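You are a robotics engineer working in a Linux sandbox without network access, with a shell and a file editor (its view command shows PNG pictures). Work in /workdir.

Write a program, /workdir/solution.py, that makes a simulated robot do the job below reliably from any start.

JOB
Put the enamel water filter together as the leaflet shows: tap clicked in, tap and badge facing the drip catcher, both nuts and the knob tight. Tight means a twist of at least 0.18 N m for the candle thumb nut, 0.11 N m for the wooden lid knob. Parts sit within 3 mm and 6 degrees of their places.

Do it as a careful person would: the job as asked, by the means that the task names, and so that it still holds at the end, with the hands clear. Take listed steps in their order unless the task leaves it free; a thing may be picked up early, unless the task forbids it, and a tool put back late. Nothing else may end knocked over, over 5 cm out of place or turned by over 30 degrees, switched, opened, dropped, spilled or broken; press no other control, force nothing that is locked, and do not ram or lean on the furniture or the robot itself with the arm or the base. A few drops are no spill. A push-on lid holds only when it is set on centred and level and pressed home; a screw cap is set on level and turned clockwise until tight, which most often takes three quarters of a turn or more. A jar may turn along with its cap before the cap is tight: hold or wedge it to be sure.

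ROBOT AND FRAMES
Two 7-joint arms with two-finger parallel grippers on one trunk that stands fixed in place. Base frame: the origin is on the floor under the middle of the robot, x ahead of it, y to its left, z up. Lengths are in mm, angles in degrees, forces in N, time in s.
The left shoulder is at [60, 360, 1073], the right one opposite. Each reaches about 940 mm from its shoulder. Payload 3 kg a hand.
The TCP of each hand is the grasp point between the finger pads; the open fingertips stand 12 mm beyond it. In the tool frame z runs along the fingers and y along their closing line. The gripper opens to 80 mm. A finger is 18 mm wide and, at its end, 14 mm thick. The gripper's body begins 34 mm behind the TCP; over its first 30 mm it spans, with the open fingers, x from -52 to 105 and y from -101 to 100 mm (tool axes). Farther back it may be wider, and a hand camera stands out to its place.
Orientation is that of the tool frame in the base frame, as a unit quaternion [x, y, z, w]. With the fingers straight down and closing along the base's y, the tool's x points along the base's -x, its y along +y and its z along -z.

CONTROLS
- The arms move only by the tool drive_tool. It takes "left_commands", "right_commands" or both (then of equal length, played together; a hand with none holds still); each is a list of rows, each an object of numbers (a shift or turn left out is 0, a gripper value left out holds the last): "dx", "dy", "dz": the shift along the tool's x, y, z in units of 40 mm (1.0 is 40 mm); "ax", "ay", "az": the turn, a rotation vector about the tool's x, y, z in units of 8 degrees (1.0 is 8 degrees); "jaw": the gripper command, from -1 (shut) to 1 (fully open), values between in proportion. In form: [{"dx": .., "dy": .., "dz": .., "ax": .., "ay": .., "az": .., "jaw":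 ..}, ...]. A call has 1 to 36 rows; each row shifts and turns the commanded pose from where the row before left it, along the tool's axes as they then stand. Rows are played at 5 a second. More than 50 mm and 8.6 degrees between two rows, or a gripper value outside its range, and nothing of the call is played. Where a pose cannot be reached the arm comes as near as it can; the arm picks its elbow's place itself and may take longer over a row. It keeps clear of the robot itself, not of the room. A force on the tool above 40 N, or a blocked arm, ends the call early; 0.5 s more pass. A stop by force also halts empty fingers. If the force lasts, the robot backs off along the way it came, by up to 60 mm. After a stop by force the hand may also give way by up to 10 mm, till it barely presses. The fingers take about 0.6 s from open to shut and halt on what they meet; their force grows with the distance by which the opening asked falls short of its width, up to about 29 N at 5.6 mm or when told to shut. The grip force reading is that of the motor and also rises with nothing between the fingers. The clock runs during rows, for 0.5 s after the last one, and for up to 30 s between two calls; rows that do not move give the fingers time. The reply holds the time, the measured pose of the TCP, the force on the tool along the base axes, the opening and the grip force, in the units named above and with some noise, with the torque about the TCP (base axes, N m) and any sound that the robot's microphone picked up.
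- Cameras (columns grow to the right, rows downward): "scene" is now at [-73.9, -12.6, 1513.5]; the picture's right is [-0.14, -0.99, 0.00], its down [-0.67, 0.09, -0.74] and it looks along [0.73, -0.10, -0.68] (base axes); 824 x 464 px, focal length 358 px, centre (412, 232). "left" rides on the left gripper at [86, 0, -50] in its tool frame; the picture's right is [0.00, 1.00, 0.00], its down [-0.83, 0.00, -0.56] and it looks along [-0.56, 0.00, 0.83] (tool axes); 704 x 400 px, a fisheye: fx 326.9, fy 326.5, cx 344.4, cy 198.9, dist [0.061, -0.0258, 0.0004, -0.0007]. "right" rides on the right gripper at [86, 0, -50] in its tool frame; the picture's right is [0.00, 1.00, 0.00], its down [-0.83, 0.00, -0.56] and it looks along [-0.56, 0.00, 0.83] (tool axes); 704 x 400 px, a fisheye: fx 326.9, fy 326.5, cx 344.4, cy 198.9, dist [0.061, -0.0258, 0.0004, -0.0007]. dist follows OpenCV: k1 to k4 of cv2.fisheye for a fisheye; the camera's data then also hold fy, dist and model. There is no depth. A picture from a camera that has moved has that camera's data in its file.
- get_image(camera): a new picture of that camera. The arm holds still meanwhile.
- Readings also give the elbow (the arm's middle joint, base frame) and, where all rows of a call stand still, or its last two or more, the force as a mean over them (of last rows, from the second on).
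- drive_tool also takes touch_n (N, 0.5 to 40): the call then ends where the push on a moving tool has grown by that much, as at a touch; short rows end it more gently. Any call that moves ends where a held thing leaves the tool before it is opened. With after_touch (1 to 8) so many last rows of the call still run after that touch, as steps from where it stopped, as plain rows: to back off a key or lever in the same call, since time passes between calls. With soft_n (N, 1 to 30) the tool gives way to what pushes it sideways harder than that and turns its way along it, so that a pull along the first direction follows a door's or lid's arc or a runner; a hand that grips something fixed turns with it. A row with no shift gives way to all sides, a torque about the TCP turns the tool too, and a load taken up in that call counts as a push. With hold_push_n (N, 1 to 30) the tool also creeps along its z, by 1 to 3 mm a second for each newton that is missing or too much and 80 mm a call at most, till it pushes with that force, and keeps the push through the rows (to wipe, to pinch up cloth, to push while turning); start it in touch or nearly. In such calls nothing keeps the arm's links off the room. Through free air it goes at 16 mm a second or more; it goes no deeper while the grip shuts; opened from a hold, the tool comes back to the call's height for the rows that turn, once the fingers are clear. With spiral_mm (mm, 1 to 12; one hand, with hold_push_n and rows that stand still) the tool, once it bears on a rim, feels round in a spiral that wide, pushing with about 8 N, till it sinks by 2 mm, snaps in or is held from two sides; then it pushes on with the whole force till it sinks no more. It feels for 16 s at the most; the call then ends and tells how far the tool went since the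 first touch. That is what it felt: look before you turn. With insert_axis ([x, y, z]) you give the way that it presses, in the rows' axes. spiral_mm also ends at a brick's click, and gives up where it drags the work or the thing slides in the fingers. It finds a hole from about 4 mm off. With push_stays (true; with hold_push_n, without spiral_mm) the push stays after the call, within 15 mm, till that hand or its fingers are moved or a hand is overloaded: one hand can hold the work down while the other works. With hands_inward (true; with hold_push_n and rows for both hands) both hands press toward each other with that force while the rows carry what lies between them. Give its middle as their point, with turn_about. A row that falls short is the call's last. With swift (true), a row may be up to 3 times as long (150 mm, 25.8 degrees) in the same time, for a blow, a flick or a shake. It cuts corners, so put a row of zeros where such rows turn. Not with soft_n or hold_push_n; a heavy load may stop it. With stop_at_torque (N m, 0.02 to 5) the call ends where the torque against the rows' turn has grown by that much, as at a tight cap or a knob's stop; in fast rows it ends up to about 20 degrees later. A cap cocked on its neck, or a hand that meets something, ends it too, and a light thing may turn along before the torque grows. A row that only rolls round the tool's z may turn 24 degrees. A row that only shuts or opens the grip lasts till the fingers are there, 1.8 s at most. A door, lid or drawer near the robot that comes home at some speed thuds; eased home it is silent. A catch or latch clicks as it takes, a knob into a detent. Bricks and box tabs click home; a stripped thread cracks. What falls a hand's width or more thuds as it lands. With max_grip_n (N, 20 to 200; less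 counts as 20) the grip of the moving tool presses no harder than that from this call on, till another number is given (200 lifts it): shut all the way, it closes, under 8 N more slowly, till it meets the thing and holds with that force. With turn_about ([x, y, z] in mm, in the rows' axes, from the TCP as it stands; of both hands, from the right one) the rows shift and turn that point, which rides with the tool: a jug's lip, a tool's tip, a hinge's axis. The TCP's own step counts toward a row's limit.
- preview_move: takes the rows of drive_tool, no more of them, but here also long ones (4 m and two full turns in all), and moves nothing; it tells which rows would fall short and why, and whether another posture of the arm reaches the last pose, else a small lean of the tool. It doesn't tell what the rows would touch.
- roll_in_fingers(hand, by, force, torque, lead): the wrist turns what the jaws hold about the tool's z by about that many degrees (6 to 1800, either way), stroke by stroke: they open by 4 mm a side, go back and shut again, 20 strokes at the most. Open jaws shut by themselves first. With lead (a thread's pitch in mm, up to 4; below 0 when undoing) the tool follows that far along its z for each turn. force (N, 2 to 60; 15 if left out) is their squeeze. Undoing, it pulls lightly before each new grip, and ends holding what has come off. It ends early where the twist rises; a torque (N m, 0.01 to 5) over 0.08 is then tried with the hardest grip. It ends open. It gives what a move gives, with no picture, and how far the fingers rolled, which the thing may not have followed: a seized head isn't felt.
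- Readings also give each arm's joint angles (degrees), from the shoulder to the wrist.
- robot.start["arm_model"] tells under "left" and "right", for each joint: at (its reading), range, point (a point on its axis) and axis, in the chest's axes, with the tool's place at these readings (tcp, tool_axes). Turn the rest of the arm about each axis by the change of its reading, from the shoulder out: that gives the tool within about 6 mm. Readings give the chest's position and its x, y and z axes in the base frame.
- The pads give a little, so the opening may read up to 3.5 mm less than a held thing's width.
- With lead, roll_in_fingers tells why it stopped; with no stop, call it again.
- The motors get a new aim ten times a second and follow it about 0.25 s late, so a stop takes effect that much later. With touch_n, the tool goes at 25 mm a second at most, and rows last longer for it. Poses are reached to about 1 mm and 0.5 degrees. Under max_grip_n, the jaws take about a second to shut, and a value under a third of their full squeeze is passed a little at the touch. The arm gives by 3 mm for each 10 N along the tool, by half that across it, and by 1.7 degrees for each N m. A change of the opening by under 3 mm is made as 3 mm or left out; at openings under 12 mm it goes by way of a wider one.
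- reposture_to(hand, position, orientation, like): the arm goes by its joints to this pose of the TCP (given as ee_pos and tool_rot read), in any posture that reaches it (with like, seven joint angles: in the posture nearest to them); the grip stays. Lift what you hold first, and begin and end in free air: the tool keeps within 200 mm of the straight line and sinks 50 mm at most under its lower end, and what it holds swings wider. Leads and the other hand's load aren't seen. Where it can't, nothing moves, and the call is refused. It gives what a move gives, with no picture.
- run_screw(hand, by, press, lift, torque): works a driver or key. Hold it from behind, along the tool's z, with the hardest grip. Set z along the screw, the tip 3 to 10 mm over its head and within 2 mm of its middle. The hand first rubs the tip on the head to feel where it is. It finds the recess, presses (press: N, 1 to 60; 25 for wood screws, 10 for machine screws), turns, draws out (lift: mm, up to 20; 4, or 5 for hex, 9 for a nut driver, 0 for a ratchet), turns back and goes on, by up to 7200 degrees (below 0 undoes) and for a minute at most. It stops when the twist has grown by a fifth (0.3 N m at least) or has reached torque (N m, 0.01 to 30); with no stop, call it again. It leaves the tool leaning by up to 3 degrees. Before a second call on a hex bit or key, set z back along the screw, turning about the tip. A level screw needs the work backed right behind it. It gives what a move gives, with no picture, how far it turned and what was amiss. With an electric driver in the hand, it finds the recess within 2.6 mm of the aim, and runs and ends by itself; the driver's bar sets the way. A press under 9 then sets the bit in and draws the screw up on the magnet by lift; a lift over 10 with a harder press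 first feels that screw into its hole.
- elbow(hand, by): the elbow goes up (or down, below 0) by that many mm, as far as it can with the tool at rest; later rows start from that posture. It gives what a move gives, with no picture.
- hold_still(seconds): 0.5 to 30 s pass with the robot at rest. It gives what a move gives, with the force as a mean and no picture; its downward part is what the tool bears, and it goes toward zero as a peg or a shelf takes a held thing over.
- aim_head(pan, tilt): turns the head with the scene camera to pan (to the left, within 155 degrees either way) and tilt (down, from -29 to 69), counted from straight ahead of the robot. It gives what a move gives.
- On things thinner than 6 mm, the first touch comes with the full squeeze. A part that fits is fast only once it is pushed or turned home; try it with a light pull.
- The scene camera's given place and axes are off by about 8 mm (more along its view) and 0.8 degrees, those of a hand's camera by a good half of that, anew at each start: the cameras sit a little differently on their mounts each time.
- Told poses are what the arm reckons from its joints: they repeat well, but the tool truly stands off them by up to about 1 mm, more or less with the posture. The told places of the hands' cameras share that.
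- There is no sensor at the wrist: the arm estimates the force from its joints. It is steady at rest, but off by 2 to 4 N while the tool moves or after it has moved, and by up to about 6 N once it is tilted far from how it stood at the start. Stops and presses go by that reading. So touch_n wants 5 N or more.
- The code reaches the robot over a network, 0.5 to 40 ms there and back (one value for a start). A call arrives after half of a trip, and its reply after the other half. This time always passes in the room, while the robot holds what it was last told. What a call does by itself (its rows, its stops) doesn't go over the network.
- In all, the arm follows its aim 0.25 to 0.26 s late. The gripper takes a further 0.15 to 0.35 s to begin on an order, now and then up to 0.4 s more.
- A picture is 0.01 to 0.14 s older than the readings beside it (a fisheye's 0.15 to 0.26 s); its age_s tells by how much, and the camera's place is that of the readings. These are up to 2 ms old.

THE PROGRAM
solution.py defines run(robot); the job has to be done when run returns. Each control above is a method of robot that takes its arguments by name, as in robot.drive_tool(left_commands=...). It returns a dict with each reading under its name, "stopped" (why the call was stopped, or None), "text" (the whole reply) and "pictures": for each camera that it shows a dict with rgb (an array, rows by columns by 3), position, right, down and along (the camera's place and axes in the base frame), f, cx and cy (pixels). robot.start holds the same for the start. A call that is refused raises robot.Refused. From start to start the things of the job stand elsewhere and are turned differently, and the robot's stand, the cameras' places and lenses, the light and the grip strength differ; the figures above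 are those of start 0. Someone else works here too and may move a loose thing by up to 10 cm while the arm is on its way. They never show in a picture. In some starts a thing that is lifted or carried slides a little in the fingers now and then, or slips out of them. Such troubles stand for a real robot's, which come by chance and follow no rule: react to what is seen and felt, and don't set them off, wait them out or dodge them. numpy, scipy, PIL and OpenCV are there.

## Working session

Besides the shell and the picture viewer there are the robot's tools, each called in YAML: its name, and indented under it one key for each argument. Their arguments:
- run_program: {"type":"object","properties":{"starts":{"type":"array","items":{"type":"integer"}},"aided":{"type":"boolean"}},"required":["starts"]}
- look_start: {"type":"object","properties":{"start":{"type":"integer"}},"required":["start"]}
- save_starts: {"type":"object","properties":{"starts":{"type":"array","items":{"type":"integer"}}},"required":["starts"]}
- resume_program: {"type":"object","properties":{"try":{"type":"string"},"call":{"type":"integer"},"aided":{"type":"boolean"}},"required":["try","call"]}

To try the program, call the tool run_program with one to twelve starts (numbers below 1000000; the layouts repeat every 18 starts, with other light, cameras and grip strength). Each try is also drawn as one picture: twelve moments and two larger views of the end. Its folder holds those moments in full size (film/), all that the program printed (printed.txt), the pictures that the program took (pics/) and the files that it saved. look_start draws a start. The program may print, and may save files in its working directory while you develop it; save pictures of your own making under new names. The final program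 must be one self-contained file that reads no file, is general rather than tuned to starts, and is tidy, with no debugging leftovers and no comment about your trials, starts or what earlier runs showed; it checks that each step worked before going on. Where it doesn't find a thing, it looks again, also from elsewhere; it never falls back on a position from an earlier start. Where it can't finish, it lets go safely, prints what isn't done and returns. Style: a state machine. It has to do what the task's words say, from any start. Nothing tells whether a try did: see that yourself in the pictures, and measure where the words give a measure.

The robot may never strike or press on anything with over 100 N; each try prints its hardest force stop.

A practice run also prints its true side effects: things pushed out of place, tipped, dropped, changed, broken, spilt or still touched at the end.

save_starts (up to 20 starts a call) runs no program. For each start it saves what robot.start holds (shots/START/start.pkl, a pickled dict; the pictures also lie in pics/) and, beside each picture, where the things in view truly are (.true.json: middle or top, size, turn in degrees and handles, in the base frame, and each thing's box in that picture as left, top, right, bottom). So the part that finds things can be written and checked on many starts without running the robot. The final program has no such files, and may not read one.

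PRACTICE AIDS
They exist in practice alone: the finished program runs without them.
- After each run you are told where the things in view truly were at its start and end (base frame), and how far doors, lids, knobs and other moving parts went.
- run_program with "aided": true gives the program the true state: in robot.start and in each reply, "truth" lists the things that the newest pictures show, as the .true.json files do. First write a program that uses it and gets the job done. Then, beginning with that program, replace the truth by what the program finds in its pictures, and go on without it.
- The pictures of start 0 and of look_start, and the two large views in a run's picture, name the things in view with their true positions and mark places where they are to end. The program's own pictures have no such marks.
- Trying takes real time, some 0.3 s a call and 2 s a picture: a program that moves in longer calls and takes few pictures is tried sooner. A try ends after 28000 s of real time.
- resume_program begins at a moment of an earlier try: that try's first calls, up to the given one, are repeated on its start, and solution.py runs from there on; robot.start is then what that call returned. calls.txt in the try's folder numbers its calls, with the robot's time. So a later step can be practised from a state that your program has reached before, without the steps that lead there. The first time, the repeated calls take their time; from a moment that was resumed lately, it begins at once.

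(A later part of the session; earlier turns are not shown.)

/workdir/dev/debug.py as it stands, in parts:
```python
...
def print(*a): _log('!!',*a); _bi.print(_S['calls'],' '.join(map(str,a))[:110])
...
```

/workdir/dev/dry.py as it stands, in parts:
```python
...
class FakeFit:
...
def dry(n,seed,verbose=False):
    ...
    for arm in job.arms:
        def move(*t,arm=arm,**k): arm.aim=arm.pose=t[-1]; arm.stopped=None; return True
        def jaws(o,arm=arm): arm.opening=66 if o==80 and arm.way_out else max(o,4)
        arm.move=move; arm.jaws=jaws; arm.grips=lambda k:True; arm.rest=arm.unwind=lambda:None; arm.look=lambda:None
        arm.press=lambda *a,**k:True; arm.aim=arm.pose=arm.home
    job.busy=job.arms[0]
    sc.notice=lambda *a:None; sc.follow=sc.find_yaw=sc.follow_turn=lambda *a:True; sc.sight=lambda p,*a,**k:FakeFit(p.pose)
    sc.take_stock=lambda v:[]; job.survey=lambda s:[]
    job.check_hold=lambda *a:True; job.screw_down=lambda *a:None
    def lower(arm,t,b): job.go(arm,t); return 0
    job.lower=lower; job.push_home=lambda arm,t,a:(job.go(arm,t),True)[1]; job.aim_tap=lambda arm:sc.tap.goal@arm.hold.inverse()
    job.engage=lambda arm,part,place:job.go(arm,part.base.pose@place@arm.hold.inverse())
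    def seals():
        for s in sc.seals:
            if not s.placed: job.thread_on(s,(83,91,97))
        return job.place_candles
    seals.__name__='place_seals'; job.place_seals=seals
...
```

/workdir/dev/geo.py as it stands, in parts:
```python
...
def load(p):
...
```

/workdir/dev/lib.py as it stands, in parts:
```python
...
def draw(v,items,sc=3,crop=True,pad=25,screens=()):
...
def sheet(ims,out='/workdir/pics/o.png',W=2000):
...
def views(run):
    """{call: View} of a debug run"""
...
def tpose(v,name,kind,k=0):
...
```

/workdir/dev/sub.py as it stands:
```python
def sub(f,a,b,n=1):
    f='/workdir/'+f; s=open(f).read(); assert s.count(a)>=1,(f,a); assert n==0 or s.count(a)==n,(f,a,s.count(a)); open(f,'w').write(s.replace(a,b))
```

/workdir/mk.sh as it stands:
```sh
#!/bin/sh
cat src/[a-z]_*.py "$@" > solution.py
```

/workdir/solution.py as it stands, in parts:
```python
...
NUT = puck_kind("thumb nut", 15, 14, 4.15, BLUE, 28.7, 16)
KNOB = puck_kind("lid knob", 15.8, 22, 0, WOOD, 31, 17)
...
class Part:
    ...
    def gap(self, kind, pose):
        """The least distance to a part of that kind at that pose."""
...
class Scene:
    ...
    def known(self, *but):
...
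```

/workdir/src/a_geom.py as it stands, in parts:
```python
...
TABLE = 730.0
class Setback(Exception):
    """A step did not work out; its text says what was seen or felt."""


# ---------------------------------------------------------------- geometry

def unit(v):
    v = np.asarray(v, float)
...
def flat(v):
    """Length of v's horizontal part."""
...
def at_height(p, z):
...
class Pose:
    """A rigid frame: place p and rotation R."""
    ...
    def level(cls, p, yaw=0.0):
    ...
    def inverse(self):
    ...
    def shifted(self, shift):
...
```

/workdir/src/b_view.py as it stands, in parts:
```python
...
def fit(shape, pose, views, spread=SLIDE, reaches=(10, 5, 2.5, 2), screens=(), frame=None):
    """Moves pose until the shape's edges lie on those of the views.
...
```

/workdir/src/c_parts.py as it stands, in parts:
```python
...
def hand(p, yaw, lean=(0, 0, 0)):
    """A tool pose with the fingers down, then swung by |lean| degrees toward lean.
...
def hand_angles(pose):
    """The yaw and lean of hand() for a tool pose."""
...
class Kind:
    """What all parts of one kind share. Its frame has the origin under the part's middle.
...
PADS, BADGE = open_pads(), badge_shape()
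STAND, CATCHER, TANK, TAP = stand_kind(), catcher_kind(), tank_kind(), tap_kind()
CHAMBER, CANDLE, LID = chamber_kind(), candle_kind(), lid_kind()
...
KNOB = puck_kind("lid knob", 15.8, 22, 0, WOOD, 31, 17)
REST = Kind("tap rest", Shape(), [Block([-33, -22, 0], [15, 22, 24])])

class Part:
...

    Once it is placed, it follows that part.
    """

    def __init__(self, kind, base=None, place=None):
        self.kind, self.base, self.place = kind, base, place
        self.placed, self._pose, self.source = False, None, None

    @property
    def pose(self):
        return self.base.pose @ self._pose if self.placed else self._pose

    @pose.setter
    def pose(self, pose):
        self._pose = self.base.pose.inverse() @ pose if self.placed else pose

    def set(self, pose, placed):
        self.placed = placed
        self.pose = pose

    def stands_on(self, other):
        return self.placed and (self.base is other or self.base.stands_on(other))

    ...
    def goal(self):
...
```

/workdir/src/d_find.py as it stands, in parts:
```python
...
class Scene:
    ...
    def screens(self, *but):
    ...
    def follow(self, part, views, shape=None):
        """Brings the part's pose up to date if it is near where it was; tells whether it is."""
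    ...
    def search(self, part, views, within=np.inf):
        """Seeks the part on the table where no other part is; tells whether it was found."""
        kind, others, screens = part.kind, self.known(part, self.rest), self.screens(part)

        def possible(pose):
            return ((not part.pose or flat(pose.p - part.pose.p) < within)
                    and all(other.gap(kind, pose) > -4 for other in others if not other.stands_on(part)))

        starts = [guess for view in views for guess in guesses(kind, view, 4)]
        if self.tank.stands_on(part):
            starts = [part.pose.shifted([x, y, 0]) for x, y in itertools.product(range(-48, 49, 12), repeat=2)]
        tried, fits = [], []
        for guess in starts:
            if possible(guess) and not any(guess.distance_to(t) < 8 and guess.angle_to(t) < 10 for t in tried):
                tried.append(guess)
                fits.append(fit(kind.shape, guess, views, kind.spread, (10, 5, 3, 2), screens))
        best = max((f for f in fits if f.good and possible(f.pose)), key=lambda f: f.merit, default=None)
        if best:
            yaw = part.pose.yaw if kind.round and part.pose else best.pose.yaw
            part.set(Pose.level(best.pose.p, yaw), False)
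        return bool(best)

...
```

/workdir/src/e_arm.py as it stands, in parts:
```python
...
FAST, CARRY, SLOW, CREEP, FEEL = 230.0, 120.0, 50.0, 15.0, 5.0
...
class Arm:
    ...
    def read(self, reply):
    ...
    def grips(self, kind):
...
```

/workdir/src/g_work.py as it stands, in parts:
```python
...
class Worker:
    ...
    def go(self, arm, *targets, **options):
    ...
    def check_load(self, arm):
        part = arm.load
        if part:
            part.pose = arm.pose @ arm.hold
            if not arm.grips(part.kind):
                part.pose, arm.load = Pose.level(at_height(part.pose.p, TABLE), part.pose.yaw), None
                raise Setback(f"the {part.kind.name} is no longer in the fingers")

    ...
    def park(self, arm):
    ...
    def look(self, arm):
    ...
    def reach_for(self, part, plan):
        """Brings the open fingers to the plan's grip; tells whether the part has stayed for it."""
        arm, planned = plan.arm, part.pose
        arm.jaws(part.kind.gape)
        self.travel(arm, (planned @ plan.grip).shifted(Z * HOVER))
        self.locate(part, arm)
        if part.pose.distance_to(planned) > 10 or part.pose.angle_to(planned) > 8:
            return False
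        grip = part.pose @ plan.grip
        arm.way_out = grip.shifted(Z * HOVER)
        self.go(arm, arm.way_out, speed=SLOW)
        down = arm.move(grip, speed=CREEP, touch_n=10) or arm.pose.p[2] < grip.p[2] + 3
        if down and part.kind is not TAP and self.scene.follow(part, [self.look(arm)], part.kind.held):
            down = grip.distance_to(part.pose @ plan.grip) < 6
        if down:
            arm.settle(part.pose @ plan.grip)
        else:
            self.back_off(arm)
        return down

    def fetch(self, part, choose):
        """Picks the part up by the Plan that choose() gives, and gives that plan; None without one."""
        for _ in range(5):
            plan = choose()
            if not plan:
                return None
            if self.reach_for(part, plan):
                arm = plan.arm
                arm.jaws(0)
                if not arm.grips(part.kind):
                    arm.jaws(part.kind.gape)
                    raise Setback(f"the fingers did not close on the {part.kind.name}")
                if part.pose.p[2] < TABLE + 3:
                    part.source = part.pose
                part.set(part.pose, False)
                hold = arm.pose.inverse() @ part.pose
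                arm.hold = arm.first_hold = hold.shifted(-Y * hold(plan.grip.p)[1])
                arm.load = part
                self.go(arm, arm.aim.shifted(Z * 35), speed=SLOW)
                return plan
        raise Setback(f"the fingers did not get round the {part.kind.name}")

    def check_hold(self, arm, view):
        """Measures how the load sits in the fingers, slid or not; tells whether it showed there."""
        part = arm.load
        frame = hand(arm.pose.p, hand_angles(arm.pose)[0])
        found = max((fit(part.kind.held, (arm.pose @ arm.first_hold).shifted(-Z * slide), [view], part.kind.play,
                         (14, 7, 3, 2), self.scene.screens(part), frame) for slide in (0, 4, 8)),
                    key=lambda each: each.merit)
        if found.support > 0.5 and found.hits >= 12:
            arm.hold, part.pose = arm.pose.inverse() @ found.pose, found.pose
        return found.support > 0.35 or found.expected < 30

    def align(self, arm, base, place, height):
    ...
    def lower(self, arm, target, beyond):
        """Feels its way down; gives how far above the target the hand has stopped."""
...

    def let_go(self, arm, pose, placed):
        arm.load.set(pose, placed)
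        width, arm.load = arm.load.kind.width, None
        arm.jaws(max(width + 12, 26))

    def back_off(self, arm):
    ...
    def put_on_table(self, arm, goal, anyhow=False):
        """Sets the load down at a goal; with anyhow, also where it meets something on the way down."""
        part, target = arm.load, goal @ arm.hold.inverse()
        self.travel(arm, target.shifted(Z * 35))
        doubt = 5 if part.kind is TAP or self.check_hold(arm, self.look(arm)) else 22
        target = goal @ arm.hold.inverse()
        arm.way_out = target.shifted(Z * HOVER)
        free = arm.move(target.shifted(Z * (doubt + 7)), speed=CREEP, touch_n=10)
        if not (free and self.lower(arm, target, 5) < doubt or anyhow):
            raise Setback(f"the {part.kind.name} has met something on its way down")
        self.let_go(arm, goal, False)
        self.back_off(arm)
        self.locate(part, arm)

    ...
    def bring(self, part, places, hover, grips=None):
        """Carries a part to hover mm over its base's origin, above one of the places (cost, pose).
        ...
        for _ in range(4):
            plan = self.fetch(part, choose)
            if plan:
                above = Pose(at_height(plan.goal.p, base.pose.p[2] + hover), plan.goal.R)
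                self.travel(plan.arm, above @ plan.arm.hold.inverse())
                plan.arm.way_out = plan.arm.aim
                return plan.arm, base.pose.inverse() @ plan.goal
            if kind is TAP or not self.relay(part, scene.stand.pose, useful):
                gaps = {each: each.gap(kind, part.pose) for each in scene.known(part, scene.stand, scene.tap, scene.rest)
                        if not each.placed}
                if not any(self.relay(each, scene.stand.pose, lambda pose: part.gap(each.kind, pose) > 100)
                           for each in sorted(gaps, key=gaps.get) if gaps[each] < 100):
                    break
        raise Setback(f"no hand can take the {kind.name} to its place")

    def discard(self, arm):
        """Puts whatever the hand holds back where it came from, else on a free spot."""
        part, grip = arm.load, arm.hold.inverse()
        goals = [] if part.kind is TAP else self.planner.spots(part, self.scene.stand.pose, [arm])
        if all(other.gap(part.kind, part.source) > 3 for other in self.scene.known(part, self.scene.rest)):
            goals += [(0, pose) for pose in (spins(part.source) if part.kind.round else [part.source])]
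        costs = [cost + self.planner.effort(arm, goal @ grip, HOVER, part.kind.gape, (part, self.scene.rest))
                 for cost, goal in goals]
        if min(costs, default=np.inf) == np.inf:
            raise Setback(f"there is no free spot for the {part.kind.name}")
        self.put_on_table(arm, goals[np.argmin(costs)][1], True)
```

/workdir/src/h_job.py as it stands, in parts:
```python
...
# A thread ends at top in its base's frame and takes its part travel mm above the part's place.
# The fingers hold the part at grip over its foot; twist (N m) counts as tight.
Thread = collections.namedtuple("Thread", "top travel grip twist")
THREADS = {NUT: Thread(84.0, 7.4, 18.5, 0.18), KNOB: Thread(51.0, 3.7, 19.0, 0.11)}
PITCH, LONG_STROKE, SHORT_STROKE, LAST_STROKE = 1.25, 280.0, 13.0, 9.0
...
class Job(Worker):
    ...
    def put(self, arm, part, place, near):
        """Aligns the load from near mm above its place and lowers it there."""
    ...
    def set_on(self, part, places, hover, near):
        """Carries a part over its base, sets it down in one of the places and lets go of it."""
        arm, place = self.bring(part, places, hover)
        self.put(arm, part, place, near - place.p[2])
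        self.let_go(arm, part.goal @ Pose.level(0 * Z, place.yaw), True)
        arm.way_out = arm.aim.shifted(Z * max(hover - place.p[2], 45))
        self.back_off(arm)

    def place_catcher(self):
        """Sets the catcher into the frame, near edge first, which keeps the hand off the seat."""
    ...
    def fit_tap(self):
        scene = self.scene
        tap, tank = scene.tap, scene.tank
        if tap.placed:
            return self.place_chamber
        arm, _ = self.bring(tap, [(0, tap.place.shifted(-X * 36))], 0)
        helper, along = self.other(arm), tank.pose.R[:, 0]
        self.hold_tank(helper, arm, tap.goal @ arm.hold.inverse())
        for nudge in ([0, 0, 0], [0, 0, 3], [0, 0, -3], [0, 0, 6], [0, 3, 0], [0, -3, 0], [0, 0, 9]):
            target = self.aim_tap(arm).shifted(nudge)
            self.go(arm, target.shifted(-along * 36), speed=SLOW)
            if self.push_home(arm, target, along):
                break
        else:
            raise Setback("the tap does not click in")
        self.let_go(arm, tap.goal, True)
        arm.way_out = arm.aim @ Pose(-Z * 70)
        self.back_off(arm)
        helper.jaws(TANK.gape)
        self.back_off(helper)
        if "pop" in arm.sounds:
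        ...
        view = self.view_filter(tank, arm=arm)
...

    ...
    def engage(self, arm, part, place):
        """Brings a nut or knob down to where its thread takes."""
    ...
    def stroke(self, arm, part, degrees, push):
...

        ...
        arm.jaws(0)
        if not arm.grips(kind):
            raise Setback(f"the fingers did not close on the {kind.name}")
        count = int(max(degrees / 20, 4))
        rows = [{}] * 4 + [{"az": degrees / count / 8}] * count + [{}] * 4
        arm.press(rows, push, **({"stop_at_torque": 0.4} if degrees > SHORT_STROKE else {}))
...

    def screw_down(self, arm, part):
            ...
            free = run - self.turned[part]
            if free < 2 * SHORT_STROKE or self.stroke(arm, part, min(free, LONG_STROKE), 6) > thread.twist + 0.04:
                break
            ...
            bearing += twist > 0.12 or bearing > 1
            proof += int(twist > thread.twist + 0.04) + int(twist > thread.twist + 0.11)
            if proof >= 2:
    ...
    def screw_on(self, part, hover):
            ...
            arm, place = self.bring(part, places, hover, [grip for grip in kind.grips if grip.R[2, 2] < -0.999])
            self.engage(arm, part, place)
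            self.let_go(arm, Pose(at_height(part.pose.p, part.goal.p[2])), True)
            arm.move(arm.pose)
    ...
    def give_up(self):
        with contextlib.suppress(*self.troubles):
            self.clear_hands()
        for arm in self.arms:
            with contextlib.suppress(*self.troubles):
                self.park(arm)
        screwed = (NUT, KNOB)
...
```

```bash
cd /workdir; cp -r src src_bak_047; cat > /tmp/e.py <<'E'
import sys; sys.path.insert(0,'/workdir/dev')
from sub import sub
sub('src/a_geom.py','''    """A step did not work out; its text says what was seen or felt."""
''','''    """A step did not work out; its text says what was seen or felt."""


class Slip(Setback):
    """The fingers have lost what they held."""
''')
sub('src/c_parts.py','''    def stands_on(self, other):''','''    def land(self):
        """Takes it that the part has come straight down: into its place if it was over that."""
        floor = self.goal.p[2] if flat(self.goal.p - self.pose.p) < 15 else TABLE
        self.set(Pose.level(at_height(self.pose.p, floor), self.pose.yaw), False)

    def stands_on(self, other):''')
sub('src/g_work.py','''                part.pose, arm.load = Pose.level(at_height(part.pose.p, TABLE), part.pose.yaw), None
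                raise Setback(f"the {part.kind.name} is no longer in the fingers")''','''                part.land()
                arm.load = None
                raise Slip(f"the {part.kind.name} is no longer in the fingers")''')
sub('src/g_work.py','''    def fetch(self, part, choose):''','''    def lift(self, part, plan):
        """Shuts the fingers on a part and lifts it; a pot that slides far down in them is set back."""
        arm, origin, placed = plan.arm, part.pose, part.placed
        arm.jaws(0)
        if not arm.grips(part.kind):
            arm.jaws(part.kind.gape)
            raise Setback(f"the fingers did not close on the {part.kind.name}")
        if origin.p[2] < TABLE + 3:
            part.source = origin
        part.set(origin, False)
        hold, down = arm.pose.inverse() @ origin, arm.aim
        arm.hold = arm.first_hold = hold.shifted(-Y * hold(plan.grip.p)[1])
        arm.load = part
        self.go(arm, down.shifted(Z * 35), speed=SLOW)
        if part.kind not in POTS:
            return True
        if self.check_hold(arm, self.look(arm)) and np.linalg.norm(arm.hold(plan.grip.p)) < 10:
            return True
        print(f"the {part.kind.name} has slid in the fingers and is taken anew")
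        self.lower(arm, down, 0)
        self.let_go(arm, part, origin, placed)
        self.back_off(arm)
        return False

    def fetch(self, part, choose):''')
s=open('src/g_work.py').read()
a=s.index('            if self.reach_for(part, plan):\n                arm = plan.arm\n                arm.jaws(0)'); b=s.index('        raise Setback(f"the fingers did not get round')
s=s[:a]+'''            if self.reach_for(part, plan) and self.lift(part, plan):
                return plan
'''+s[b:]
open('src/g_work.py','w').write(s)
sub('src/g_work.py','''raise Setback(f"the fingers did not get round the {part.kind.name}")''','''raise Setback(f"the fingers got no hold of the {part.kind.name}")''')
sub('src/g_work.py','''        found = max((fit(part.kind.held, (arm.pose @ arm.first_hold).shifted(-Z * slide), [view], part.kind.play,
                         (14, 7, 3, 2), self.scene.screens(part), frame) for slide in (0, 4, 8)),
                    key=lambda each: each.merit)
        if found.support > 0.5 and found.hits >= 12:
            arm.hold, part.pose = arm.pose.inverse() @ found.pose, found.pose
        return found.support > 0.35 or found.expected < 30
''','''        fits = []
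        for slide in range(0, 28 if part.kind in POTS else 12, 4):
            if slide < 12 or not any(found.good for found in fits):
                start = (arm.pose @ arm.first_hold).shifted(-Z * slide)
                fits.append(fit(part.kind.held, start, [view], part.kind.play, (14, 7, 3, 2), screens, frame))
        found = max(fits, key=lambda each: each.merit)
        if found.support > 0.5 and found.hits >= 12:
            arm.hold, part.pose = arm.pose.inverse() @ found.pose, found.pose
        return found.support > 0.35 or found.expected < 30
''')
sub('src/g_work.py','''        frame = hand(arm.pose.p, hand_angles(arm.pose)[0])
''','''        frame, screens = hand(arm.pose.p, hand_angles(arm.pose)[0]), self.scene.screens(part)
''')
sub('src/g_work.py','''    def let_go(self, arm, pose, placed):
        arm.load.set(pose, placed)
        width, arm.load = arm.load.kind.width, None
        arm.jaws(max(width + 12, 26))
''','''    def let_go(self, arm, part, pose, placed):
        part.set(pose, placed)
        arm.load = None
        arm.jaws(max(part.kind.width + 12, 26))
''')
sub('src/g_work.py','doubt = 5 if','doubt = 12 if')
sub('src/g_work.py','self.let_go(arm, goal, False)','self.let_go(arm, part, goal, False)')
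sub('src/g_work.py','''    def discard(self, arm):
        """Puts whatever the hand holds back where it came from, else on a free spot."""''','''    def leave(self, arm):
        """Lowers the load straight down till it bears on something, and lets go of it there."""
        part = arm.load
        arm.move(arm.aim.shifted(Z * (TABLE - 5 - part.pose.p[2])), speed=CREEP, touch_n=9)
        self.let_go(arm, part, arm.pose @ arm.hold, False)
        part.land()
        arm.way_out = arm.aim.shifted(Z * 45)
        self.back_off(arm)

    def discard(self, arm):
        """Puts what the hand holds back where it came from, else on a free spot, else straight down."""''')
sub('src/g_work.py','''        if min(costs, default=np.inf) == np.inf:
            raise Setback(f"there is no free spot for the {part.kind.name}")
        self.put_on_table(arm, goals[np.argmin(costs)][1], True)''','''        if min(costs, default=np.inf) < np.inf:
            self.put_on_table(arm, goals[np.argmin(costs)][1], True)
        else:
            self.leave(arm)''')
sub('src/c_parts.py','''REST = Kind(''','''POTS = (TANK, CHAMBER)
REST = Kind(''')
sub('src/h_job.py','''        """Carries a part over its base, sets it down in one of the places and lets go of it."""
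        arm, place = self.bring(part, places, hover)
        self.put(arm, part, place, near - place.p[2])
        self.let_go(arm, part.goal @ Pose.level(0 * Z, place.yaw), True)''','''        """Carries a part over its base, sets it down in one of the places and lets go of it.

        The check that follows also tells about a part that has left the fingers early.
        """
        arm, place = self.bring(part, places, hover)
        with contextlib.suppress(Slip):
            self.put(arm, part, place, near - place.p[2])
        self.let_go(arm, part, part.goal @ Pose.level(0 * Z, place.yaw), True)''')
sub('src/h_job.py','self.let_go(arm, tap.goal, True)','self.let_go(arm, tap, tap.goal, True)')
sub('src/h_job.py','''            self.engage(arm, part, place)
            self.let_go(arm, Pose(at_height(part.pose.p, part.goal.p[2])), True)''','''            with contextlib.suppress(Slip):
                self.engage(arm, part, place)
            self.let_go(arm, part, Pose(at_height(part.pose.p, part.goal.p[2])), True)''')
sub('src/h_job.py','''        if not arm.grips(kind):
            raise Setback(f"the fingers did not close on the {kind.name}")
        count''','''        if not arm.grips(kind):
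            part.set(part.pose, self.turned[part] > 0)
            raise Setback(f"the fingers did not close on the {kind.name}")
        count''')
sub('src/h_job.py','''            with contextlib.suppress(*self.troubles):
                self.park(arm)
        screwed''','''            with contextlib.suppress(*self.troubles):
                if arm.load:
                    self.leave(arm)
                self.park(arm)
        screwed''')
E
python3 /tmp/e.py; grep -n "let_go" src/*.py; cat > dev/t49.py <<'E'
from lib import *
V=views('047_start49')
for c in (154,160):
    v=V[c]; t=tpose(v,'enamel tank',TANK); frame=hand(v.tool.p,hand_angles(v.tool)[0])
    for slide in range(0,28,4):
        f=fit(TANK.held,t.shifted(Z*(22.5-slide)),[v],TANK.play,(14,7,3,2),(),frame)
        print(c,slide,f.hits,f.expected,f.pose.p-t.p,round(f.pose.tilt,1))
E
cd dev; python3 t49.py
```

```text
src/g_work.py:151:        self.let_go(arm, part, origin, placed)
src/g_work.py:207:    def let_go(self, arm, part, pose, placed):
src/g_work.py:226:        self.let_go(arm, part, goal, False)
src/g_work.py:279:        self.let_go(arm, part, arm.pose @ arm.hold, False)
src/h_job.py:108:        self.let_go(arm, part, part.goal @ Pose.level(0 * Z, place.yaw), True)
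src/h_job.py:211:        self.let_go(arm, tap, tap.goal, True)
src/h_job.py:330:            self.let_go(arm, part, Pose(at_height(part.pose.p, part.goal.p[2])), True)
154 0 23 75 [-0.47 -4.24 22.93] 2.8
154 4 32 96 [-0.93 -0.49 15.58] 0.1
154 8 27 92 [-1.02  0.59 13.17] 1.1
154 12 31 95 [ 0.37 -0.5  10.48] 1.4
154 16 61 93 [-4.99 -6.02  3.67] 2.0
154 20 60 92 [-5.   -5.99  3.64] 2.0
154 24 58 95 [-4.95 -5.99  3.56] 2.0
160 0 28 78 [ 0.26 -4.34 22.21] 1.9
160 4 26 94 [-0.7  -0.87 14.58] 0.4
160 8 27 91 [-0.51 -1.09 15.78] 1.2
160 12 50 90 [-4.65 -4.92  3.56] 2.1
160 16 62 91 [-4.78 -4.63  3.24] 1.8
160 20 60 92 [-4.99 -4.45  3.13] 1.9
160 24 58 92 [-4.72 -4.59  3.09] 1.9
```

```bash
cd /workdir/dev; cat > t49.py <<'E'
from lib import *
V=views('047_start49'); ims=[]
for c in (141,145,160):
    v=V[c]; t=tpose(v,'enamel tank',TANK); print(c,v.lens.mount,[x for x in v.truth if x['name'].startswith('enamel tank')])
    ims.append(draw(v,[(TANK.held,t),(CHAMBER.shape,tpose(v,'enamel top',CHAMBER)),(STAND.shape,tpose(v,'oak',STAND))],sc=1.4,crop=False) )
sheet(ims)
for c in V.calls[:9]:
    v=V[c]; f=fit(PADS,v.tool,[v],(3,3,3,0,0,0),(4,2)); print(c,v.side)
for c in V.calls:
    if V[c].side=='right': print(c,V[c].lens.mount)
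E
python3 t49.py; head -30 ../runs/047_start49/log.txt | cut -c1-150
```

```text
141 [  5.49   0.2  -10.05   0.2    0.16   0.3 ] [{'name': 'enamel tank', 'centre': [706.0, -67.0, 856.0], 'size': [171.0, 171.0, 120.0], 'yaw': 115.0, 'tilt': 0, 'foot_top_z': [796.0, 916.0]}]
145 [  5.49   0.2  -10.05   0.2    0.16   0.3 ] [{'name': 'enamel tank', 'centre': [706.0, -67.0, 856.0], 'size': [171.0, 171.0, 120.0], 'yaw': 115.0, 'tilt': 0, 'foot_top_z': [796.0, 916.0]}]
160 [  5.49   0.2  -10.05   0.2    0.16   0.3 ] [{'name': 'enamel tank', 'centre': [708.0, -67.0, 856.0], 'size': [171.0, 171.0, 120.0], 'yaw': 160.0, 'tilt': 0, 'foot_top_z': [796.0, 916.0]}]
5 left
8 left
11 left
14 left
20 right
23 right
26 right
29 right
33 right
20 [0. 0. 0. 0. 0. 0.]
23 [0. 0. 0. 0. 0. 0.]
26 [0. 0. 0. 0. 0. 0.]
29 [0. 0. 0. 0. 0. 0.]
33 [  5.49   0.2  -10.05   0.2    0.16   0.3 ]
37 [  5.49   0.2  -10.05   0.2    0.16   0.3 ]
44 [  5.49   0.2  -10.05   0.2    0.16   0.3 ]
50 [  5.49   0.2  -10.05   0.2    0.16   0.3 ]
141 [  5.49   0.2  -10.05   0.2    0.16   0.3 ]
145 [  5.49   0.2  -10.05   0.2    0.16   0.3 ]
154 [  5.49   0.2  -10.05   0.2    0.16   0.3 ]
160 [  5.49   0.2  -10.05   0.2    0.16   0.3 ]
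   0    0 == take_stock
  29   39     yaw tank False 157.2 err [ 0.  -0.1  0. ] yaw 157.2
  29   39     yaw top chamber True 1.1 err [-0.2 -0.9  0. ] yaw 0.1
  29   39   stock missing []
  29   39 == place_stand
  29   39   target [662. -60. 730.] 0 ['thumb nut']
  29   39   plan thumb nut 2.7 right [576. -86. 746.] yaw 0 lean 0 -> [ 596. -312.  746.] yaw -45 lean 0
  33   73     see thumb nut 60/60 [575.2 -85.7 730.7]  err [0.2 0.3 0.7]
  37   80     see thumb nut 60/60 [575.1 -85.7 730.6]  err [0.1 0.3 0.6]
  44   90     hold thumb nut True 46/46 [-0.2  0.  -0.7] [ 0.  -0.2  0.3] err [-0.2 -0.2  0.2]
  46   97    lowered to 0.5 above [ 596.8 -311.1  745.8] F [1.5 0.4 0.8] open 28.8
  50  101     see thumb nut 60/60 [ 596.8 -311.4  730.4]  err [-0.2 -0.4  0.4]
  50  101   target [662. -70. 730.] 0 []
  50  101   plan stand 0.7 left [649. -55. 758.] yaw 0 lean 0 -> [548. -70. 758.] yaw 0 lean 0
  55  110     see stand 89/101 [763.1 -53.6 730.4]  err [0.1 0.4 0.4] yaw 0.4
  59  117     see stand 58/64 [763.7 -53.4 730.5]  err [0.7 0.6 0.5] yaw 0.4
  69  135     see stand 101/103 [664.3 -66.9 730.5]  err [0.3 0.1 0.5] yaw -0.1
  69  135 == place_catcher
  69  135   plan drip catcher 16.4 left [603. 149. 755.] yaw -80 lean 20 -> [558. -99. 772.] yaw -88 lean 21
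  73  141     see drip catcher 109/112 [597.4 178.7 730.4]  err [0.4 0.7 0.4] yaw -179.9
  77  148     see drip catcher 106/112 [597.3 178.7 730.3]  err [0.3 0.7 0.3] yaw -179.9
  86  161     hold drip catcher True 97/100 [ 0.1 -0.   0.2] [0.5 0.2 0.1] err [-0.5 -0.   0.3] yaw -179.8 tilt 8
  86  161     see stand 51/64 [663.7 -66.6 730.3]  err [-0.3  0.4  0.3] yaw -0.0
  92  166     hold drip catcher True 93/100 [ 0.2 -0.   0.3] [ 0.1  0.2 -0.1] err [ 0.1  0.1 -0.2] yaw 179.9 tilt 9
  92  166     see stand 34/49 [663.9 -66.4 730.4]  err [-0.1  0.6  0.4] yaw -0.2
  95  173    lowered to -1.0 above [558.5 -98.  771.8] F [-0.7  0.5  5.3] open 49.5
 100  182     see stand 116/132 [664.1 -66.5 730.4]  err [0.1 0.5 0.4] yaw 0.0
 100  182     see drip catcher 102/120 [559.7 -67.7 744.3] tilt 1.0 err [-0.2  0.2  0.3] yaw -179.7
 100  182    confirm drip catcher True
 100  182 == place_tank
```

View /workdir/pics/o.png

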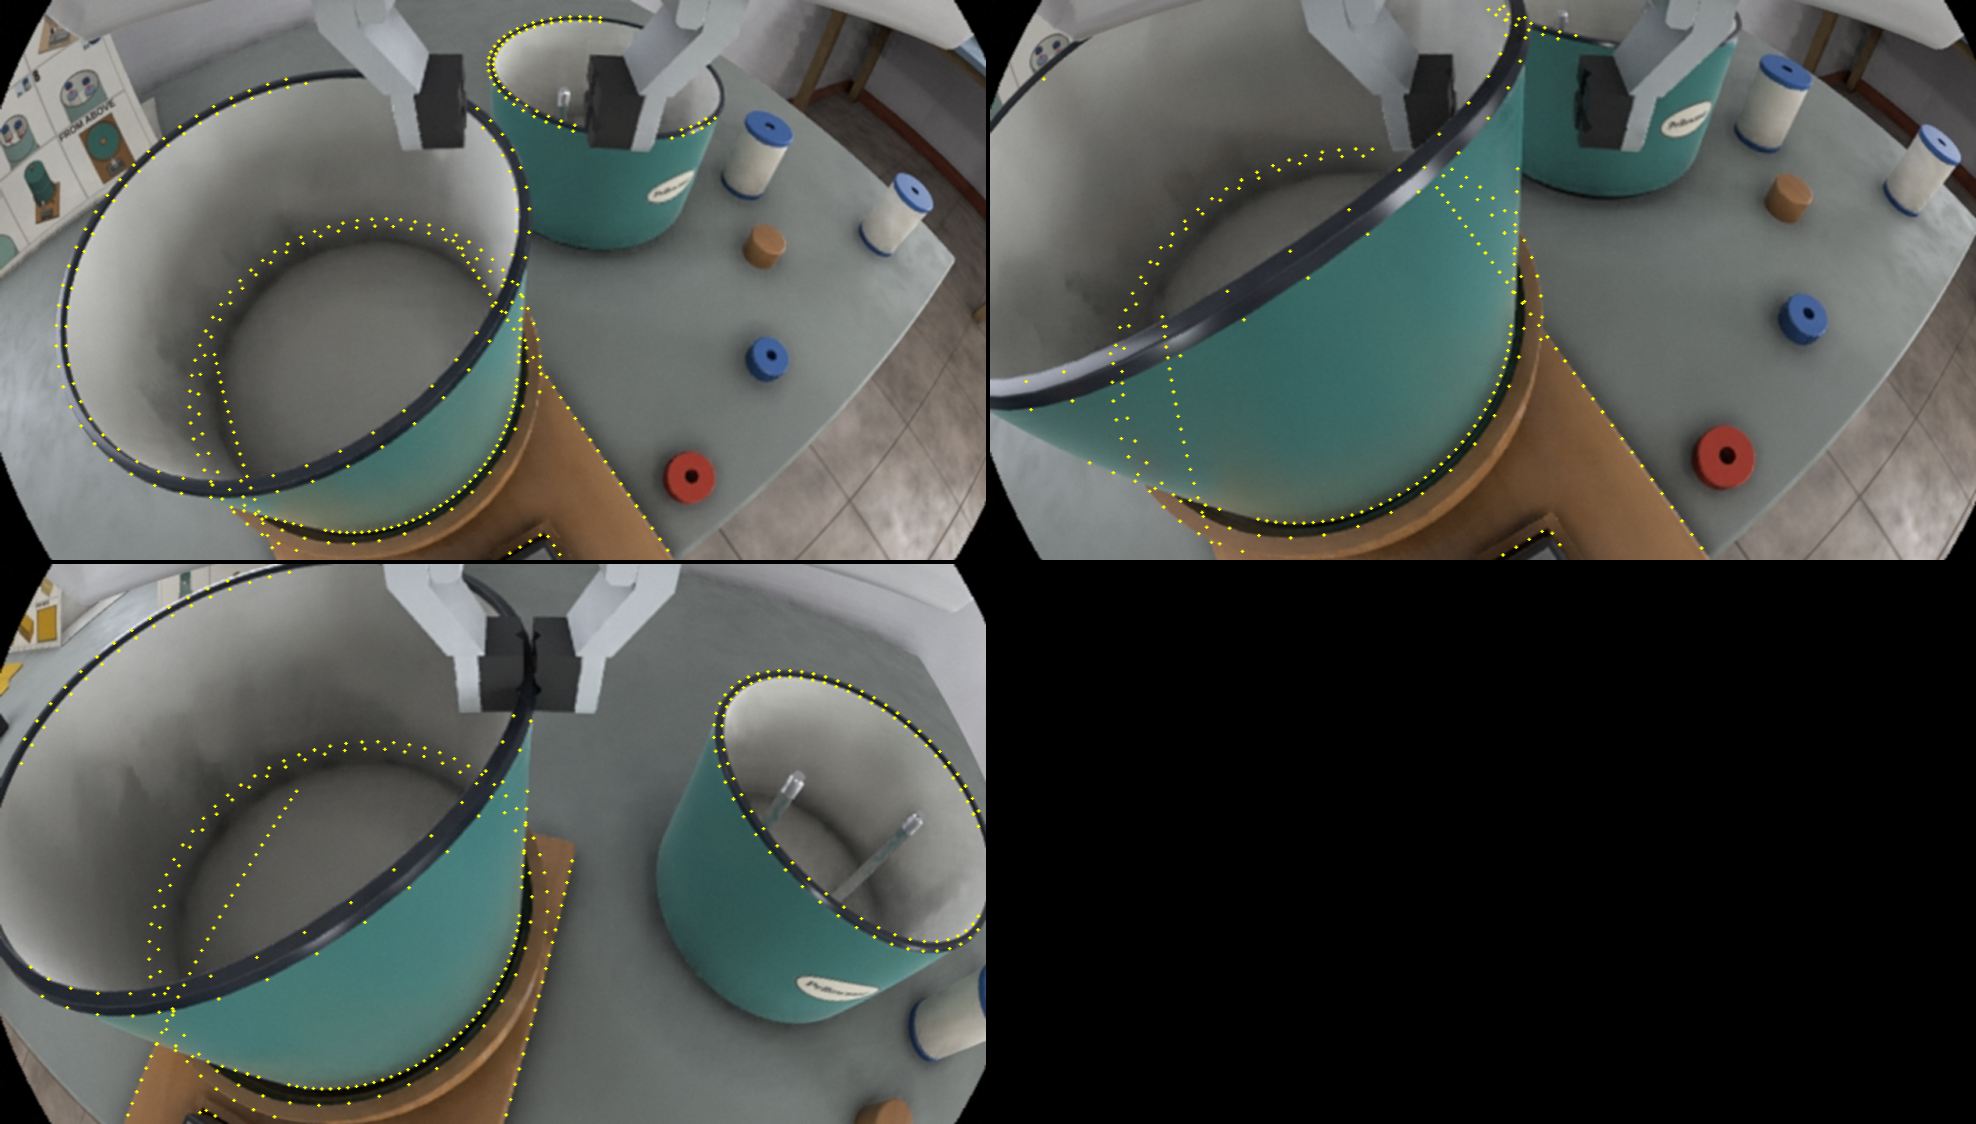

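```bash
cd /workdir; cat > /tmp/e.py <<'E'
import sys; sys.path.insert(0,'/workdir/dev')
from sub import sub
sub('src/g_work.py','''        if down and part.kind is not TAP and self.scene.follow(part, [self.look(arm)], part.kind.held):''','''        shape = part.kind.held if part.on_table else part.kind.shape
        if down and part.kind is not TAP and self.scene.follow(part, [self.look(arm)], shape):''')
sub('src/g_work.py','''        if origin.p[2] < TABLE + 3:
''','''        if part.on_table:
''')
sub('src/c_parts.py','''    @property
    def goal(self):''','''    @property
    def on_table(self):
        return self.pose.p[2] < TABLE + 3

    @property
    def goal(self):''')
E
python3 /tmp/e.py; awk 'length>120{print FILENAME": "FNR": "length}' src/*.py; for s in 43 50 52 53 11; do echo "# $s"; grep -E "stroke|facing" runs/047_start$s/log.txt | awk '{ if ($3=="stroke") printf "%s:%s ", $4, $9; else printf "\n  %s\n", $0 }' | sed 's/280:-\?0\.0[0-9] //g' | cut -c1-900; done
```

```text
src/g_work.py: 269: 121
# 43
85:0.01 13:0.03 13:0.00 13:0.01 13:0.02 13:0.00 13:0.04 13:-0.03 13:0.03 13:0.09 13:0.19 9:0.26 9:0.10 13:0.20 9:0.15 9:0.04 13:0.30 280:0.12 85:0.04 13:-0.02 13:0.07 13:-0.02 13:0.02 13:-0.01 13:0.04 13:-0.06 13:0.02 13:0.03 13:0.04 13:0.17 9:0.30 
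   983 1609    facing 1.2 -0.3 tank -1 mber 0  nut 118  nut 61
140:0.01 13:-0.02 13:0.05 13:-0.02 13:0.00 13:0.02 13:0.03 13:0.07 13:0.15 9:0.22 
  1175 1914    facing 1.0 -0.6 tank -1 mber 0  lid -62  nut 118  nut 61 knob 218
# 50
84:-0.05 13:0.00 13:-0.03 13:-0.03 13:-0.03 13:0.02 13:0.02 13:0.01 13:0.02 13:0.02 13:0.11 13:0.27 9:0.33 84:-0.03 13:-0.02 13:-0.01 13:0.00 13:0.02 13:-0.01 13:0.02 13:0.02 13:0.03 13:0.03 13:0.13 9:0.26 9:0.33 
   856 1399    facing -0.1 0.1 tank 1 mber 1  nut -37  nut 35
138:0.03 13:0.00 13:0.00 13:-0.01 13:0.00 13:-0.02 13:0.03 13:0.12 13:0.13 9:0.29 
  1043 1699    facing -0.5 0.1 tank 1 mber 1  lid 251  nut -37  nut 35 knob 51
# 52
85:-0.01 13:0.02 13:0.00 13:0.00 13:0.00 13:-0.01 13:-0.03 13:-0.03 13:0.01 13:0.06 13:0.21 9:0.26 9:0.16 9:0.29 85:0.01 13:0.00 13:-0.02 13:0.00 13:0.01 13:-0.02 13:-0.02 13:-0.01 13:0.04 13:-0.03 13:0.09 13:0.20 9:0.25 9:-0.05 13:0.26 
   868 1474    facing -0.1 -2.2 tank -5 mber -8  nut 241  nut -32
139:-0.01 13:-0.01 13:0.01 13:0.00 13:0.01 13:-0.01 13:0.00 13:0.11 13:0.18 9:0.26 
  1061 1781    facing -0.1 -2.2 tank -6 mber -8  lid 139  nut 241  nut -32 knob 91
# 53
84:0.00 13:-0.02 13:0.03 13:0.00 13:0.04 13:0.00 13:-0.01 13:0.03 13:0.03 13:0.13 9:0.15 9:0.28 9:0.35 85:-0.02 13:0.03 13:-0.02 13:-0.01 13:-0.06 13:-0.02 13:0.00 13:-0.01 13:-0.02 13:0.04 13:0.11 13:0.24 9:0.34 
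   882 1458    facing 0.0 1.2 tank 2 mber 3  nut -75  nut 257
138:0.03 13:0.00 13:0.04 13:-0.01 13:-0.07 13:0.04 13:0.08 13:0.17 9:0.15 
  1055 1734    facing 0.0 1.2 tank 2 mber 3  lid -79  nut -75  nut 257 knob 62
# 11
85:0.02 13:0.01 13:0.01 13:0.01 13:-0.05 13:-0.01 13:0.01 13:0.00 13:0.04 13:0.03 13:0.07 13:0.24 9:0.26 84:0.00 13:-0.01 13:-0.03 13:0.00 13:-0.03 13:0.02 13:0.01 13:0.01 13:-0.01 13:0.06 13:0.14 9:0.23 9:0.32 
   888 1484    facing 1.9 0.1 tank 1 mber 1  nut 104  nut 105
139:-0.03 13:0.03 13:0.00 13:0.06 13:-0.01 13:-0.01 13:0.01 13:0.14 9:0.17 9:0.25 
  1078 1782    facing 1.4 0.3 tank 1 mber 0  lid 48  nut 104  nut 105 knob 9
```

```bash
cd /workdir; cat > /tmp/e.py <<'E'
import sys; sys.path.insert(0,'/workdir/dev')
from sub import sub
sub('src/g_work.py','''                gaps = {each: each.gap(kind, part.pose) for each in scene.known(part, scene.stand, scene.tap, scene.rest)
                        if not each.placed}''','''                others = scene.known(part, scene.stand, scene.tap, scene.rest)
                gaps = {each: each.gap(kind, part.pose) for each in others if not each.placed}''')
sub('src/h_job.py','''# The fingers hold the part at grip over its foot; twist (N m) counts as tight.
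Thread = collections.namedtuple("Thread", "top travel grip twist")
THREADS = {NUT: Thread(84.0, 7.4, 18.5, 0.18), KNOB: Thread(51.0, 3.7, 19.0, 0.11)}''','''# The fingers hold the part at grip over its foot. It counts as tight after two twists (N m) above firm
# or one above sure; both lie above the twist that is asked for by more than the reading's noise.
Thread = collections.namedtuple("Thread", "top travel grip firm sure")
THREADS = {NUT: Thread(84.0, 7.4, 18.5, 0.22, 0.29), KNOB: Thread(51.0, 3.7, 19.0, 0.17, 0.23)}''')
sub('src/h_job.py','6) > thread.twist + 0.04:','6) > thread.firm:')
sub('src/h_job.py','int(twist > thread.twist + 0.04) + int(twist > thread.twist + 0.11)','int(twist > thread.firm) + int(twist > thread.sure)')
E
python3 /tmp/e.py; ./mk.sh; cat > dev/unused.py <<'E'
import ast,re,collections
s=open('/workdir/solution.py').read(); t=ast.parse(s)
loads=collections.Counter()
for n in ast.walk(t):
    if isinstance(n,ast.Name) and isinstance(n.ctx,ast.Load): loads[n.id]+=1
    if isinstance(n,ast.Attribute) and isinstance(n.ctx,ast.Load): loads[n.attr]+=1
for n in ast.walk(t):
    if isinstance(n,(ast.FunctionDef,ast.ClassDef)) and not loads[n.name] and not n.name.startswith('__'): print('unused def',n.name)
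    if isinstance(n,ast.Attribute) and isinstance(n.ctx,ast.Store) and not loads[n.attr]: print('unused attr',n.attr)
    if isinstance(n,ast.FunctionDef):
        L={x.id for x in ast.walk(n) if isinstance(x,ast.Name) and isinstance(x.ctx,ast.Load)}
        for x in ast.walk(n):
            if isinstance(x,ast.Name) and isinstance(x.ctx,ast.Store) and x.id not in L and x.id!='_': print('unused local',n.name,x.id)
        for a in n.args.args:
            if a.arg not in L and a.arg not in('self',): print('unused arg',n.name,a.arg)
for n in t.body:
    if isinstance(n,ast.Assign):
        for x in ast.walk(n):
            if isinstance(x,ast.Name) and isinstance(x.ctx,ast.Store) and not loads[x.id]: print('unused const',x.id)
import builtins
defined=set(dir(builtins))
for n in ast.walk(t):
    if isinstance(n,ast.Name) and isinstance(n.ctx,ast.Store): defined.add(n.id)
    if isinstance(n,(ast.FunctionDef,ast.ClassDef)): defined.add(n.name)
    if isinstance(n,ast.arg): defined.add(n.arg)
    if isinstance(n,ast.alias): defined.add(n.asname or n.name)
    if isinstance(n,ast.ExceptHandler): defined.add(n.name)
for n in ast.walk(t):
    if isinstance(n,ast.Name) and n.id not in defined: print('undefined',n.id,n.lineno)
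print([i+1 for i,l in enumerate(s.splitlines()) if len(l)>120],len(s.splitlines()))
E
python3 dev/unused.py; cd dev; sed -i 's/job.check_hold=lambda \*a:True;/job.check_hold=lambda *a:True;/' dry.py; time python3 dry.py 0 | cut -c1-200; nproc
```

```text
[] 1955
15 0 OK  10.0 18s relay thumb nut [ 578. -168.]; relay candle seal [ 740. -276.]; relay candle seal [ 650. -276.]; relay drip catcher [596. 246.]
0 0 OK  -80.0 14s relay candle seal [614. 318.]; relay filter candle [ 668. -456.]
10 0 OK  -80.0 12s relay candle seal [596. 408.]; relay candle seal [ 704. -384.]; relay thumb nut [ 776. -510.]
16 0 OK  -50.0 13s relay thumb nut [ 596. -492.]; relay drip catcher [596. 318.]
17 0 OK  -30.0 15s relay lid knob [ 740. -438.]; relay thumb nut [578. 156.]; relay candle seal [ 650. -474.]
2 0 OK  -40.0 19s relay thumb nut [596. 408.]; relay thumb nut [ 758. -330.]; relay candle seal [ 686. -258.]; relay filter candle [ 794. -420.]; relay lid knob [ 722. -294.]
6 0 OK  -40.0 14s relay lid knob [ 776. -474.]
1 0 OK  20.0 16s relay thumb nut [ 578. -240.]; relay candle seal [ 596. -474.]; relay lid knob [ 794. -330.]
3 0 OK  -30.0 9s 
4 0 OK  -110.0 11s relay thumb nut [ 722. -294.]; relay thumb nut [ 722. -330.]
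5 0 OK  -10.0 18s relay filter candle [ 794. -384.]; relay candle seal [ 614. -438.]; relay candle seal [ 578. -258.]
7 0 OK  20.0 12s relay thumb nut [578. 210.]
8 0 OK  -50.0 11s relay lid knob [ 596. -420.]; relay candle seal [596. 462.]
9 0 OK  -40.0 15s relay candle seal [ 578. -222.]; relay candle seal [ 704. -348.]; relay thumb nut [ 722. -366.]
11 0 OK  -50.0 12s relay candle seal [614. 480.]; relay candle seal [ 596. -510.]
12 0 OK  10.0 14s relay thumb nut [ 596. -222.]; relay candle seal [578. 246.]; relay drip catcher [650. 336.]
13 0 OK  -70.0 9s relay thumb nut [ 596. -312.]
14 0 OK  -30.0 9s 
2
real	4m8.742s
user	4m5.927s
sys	0m0.344s
```

```bash
cd /workdir; ./mk.sh dev/debug.py
```

```text
(no output)
```

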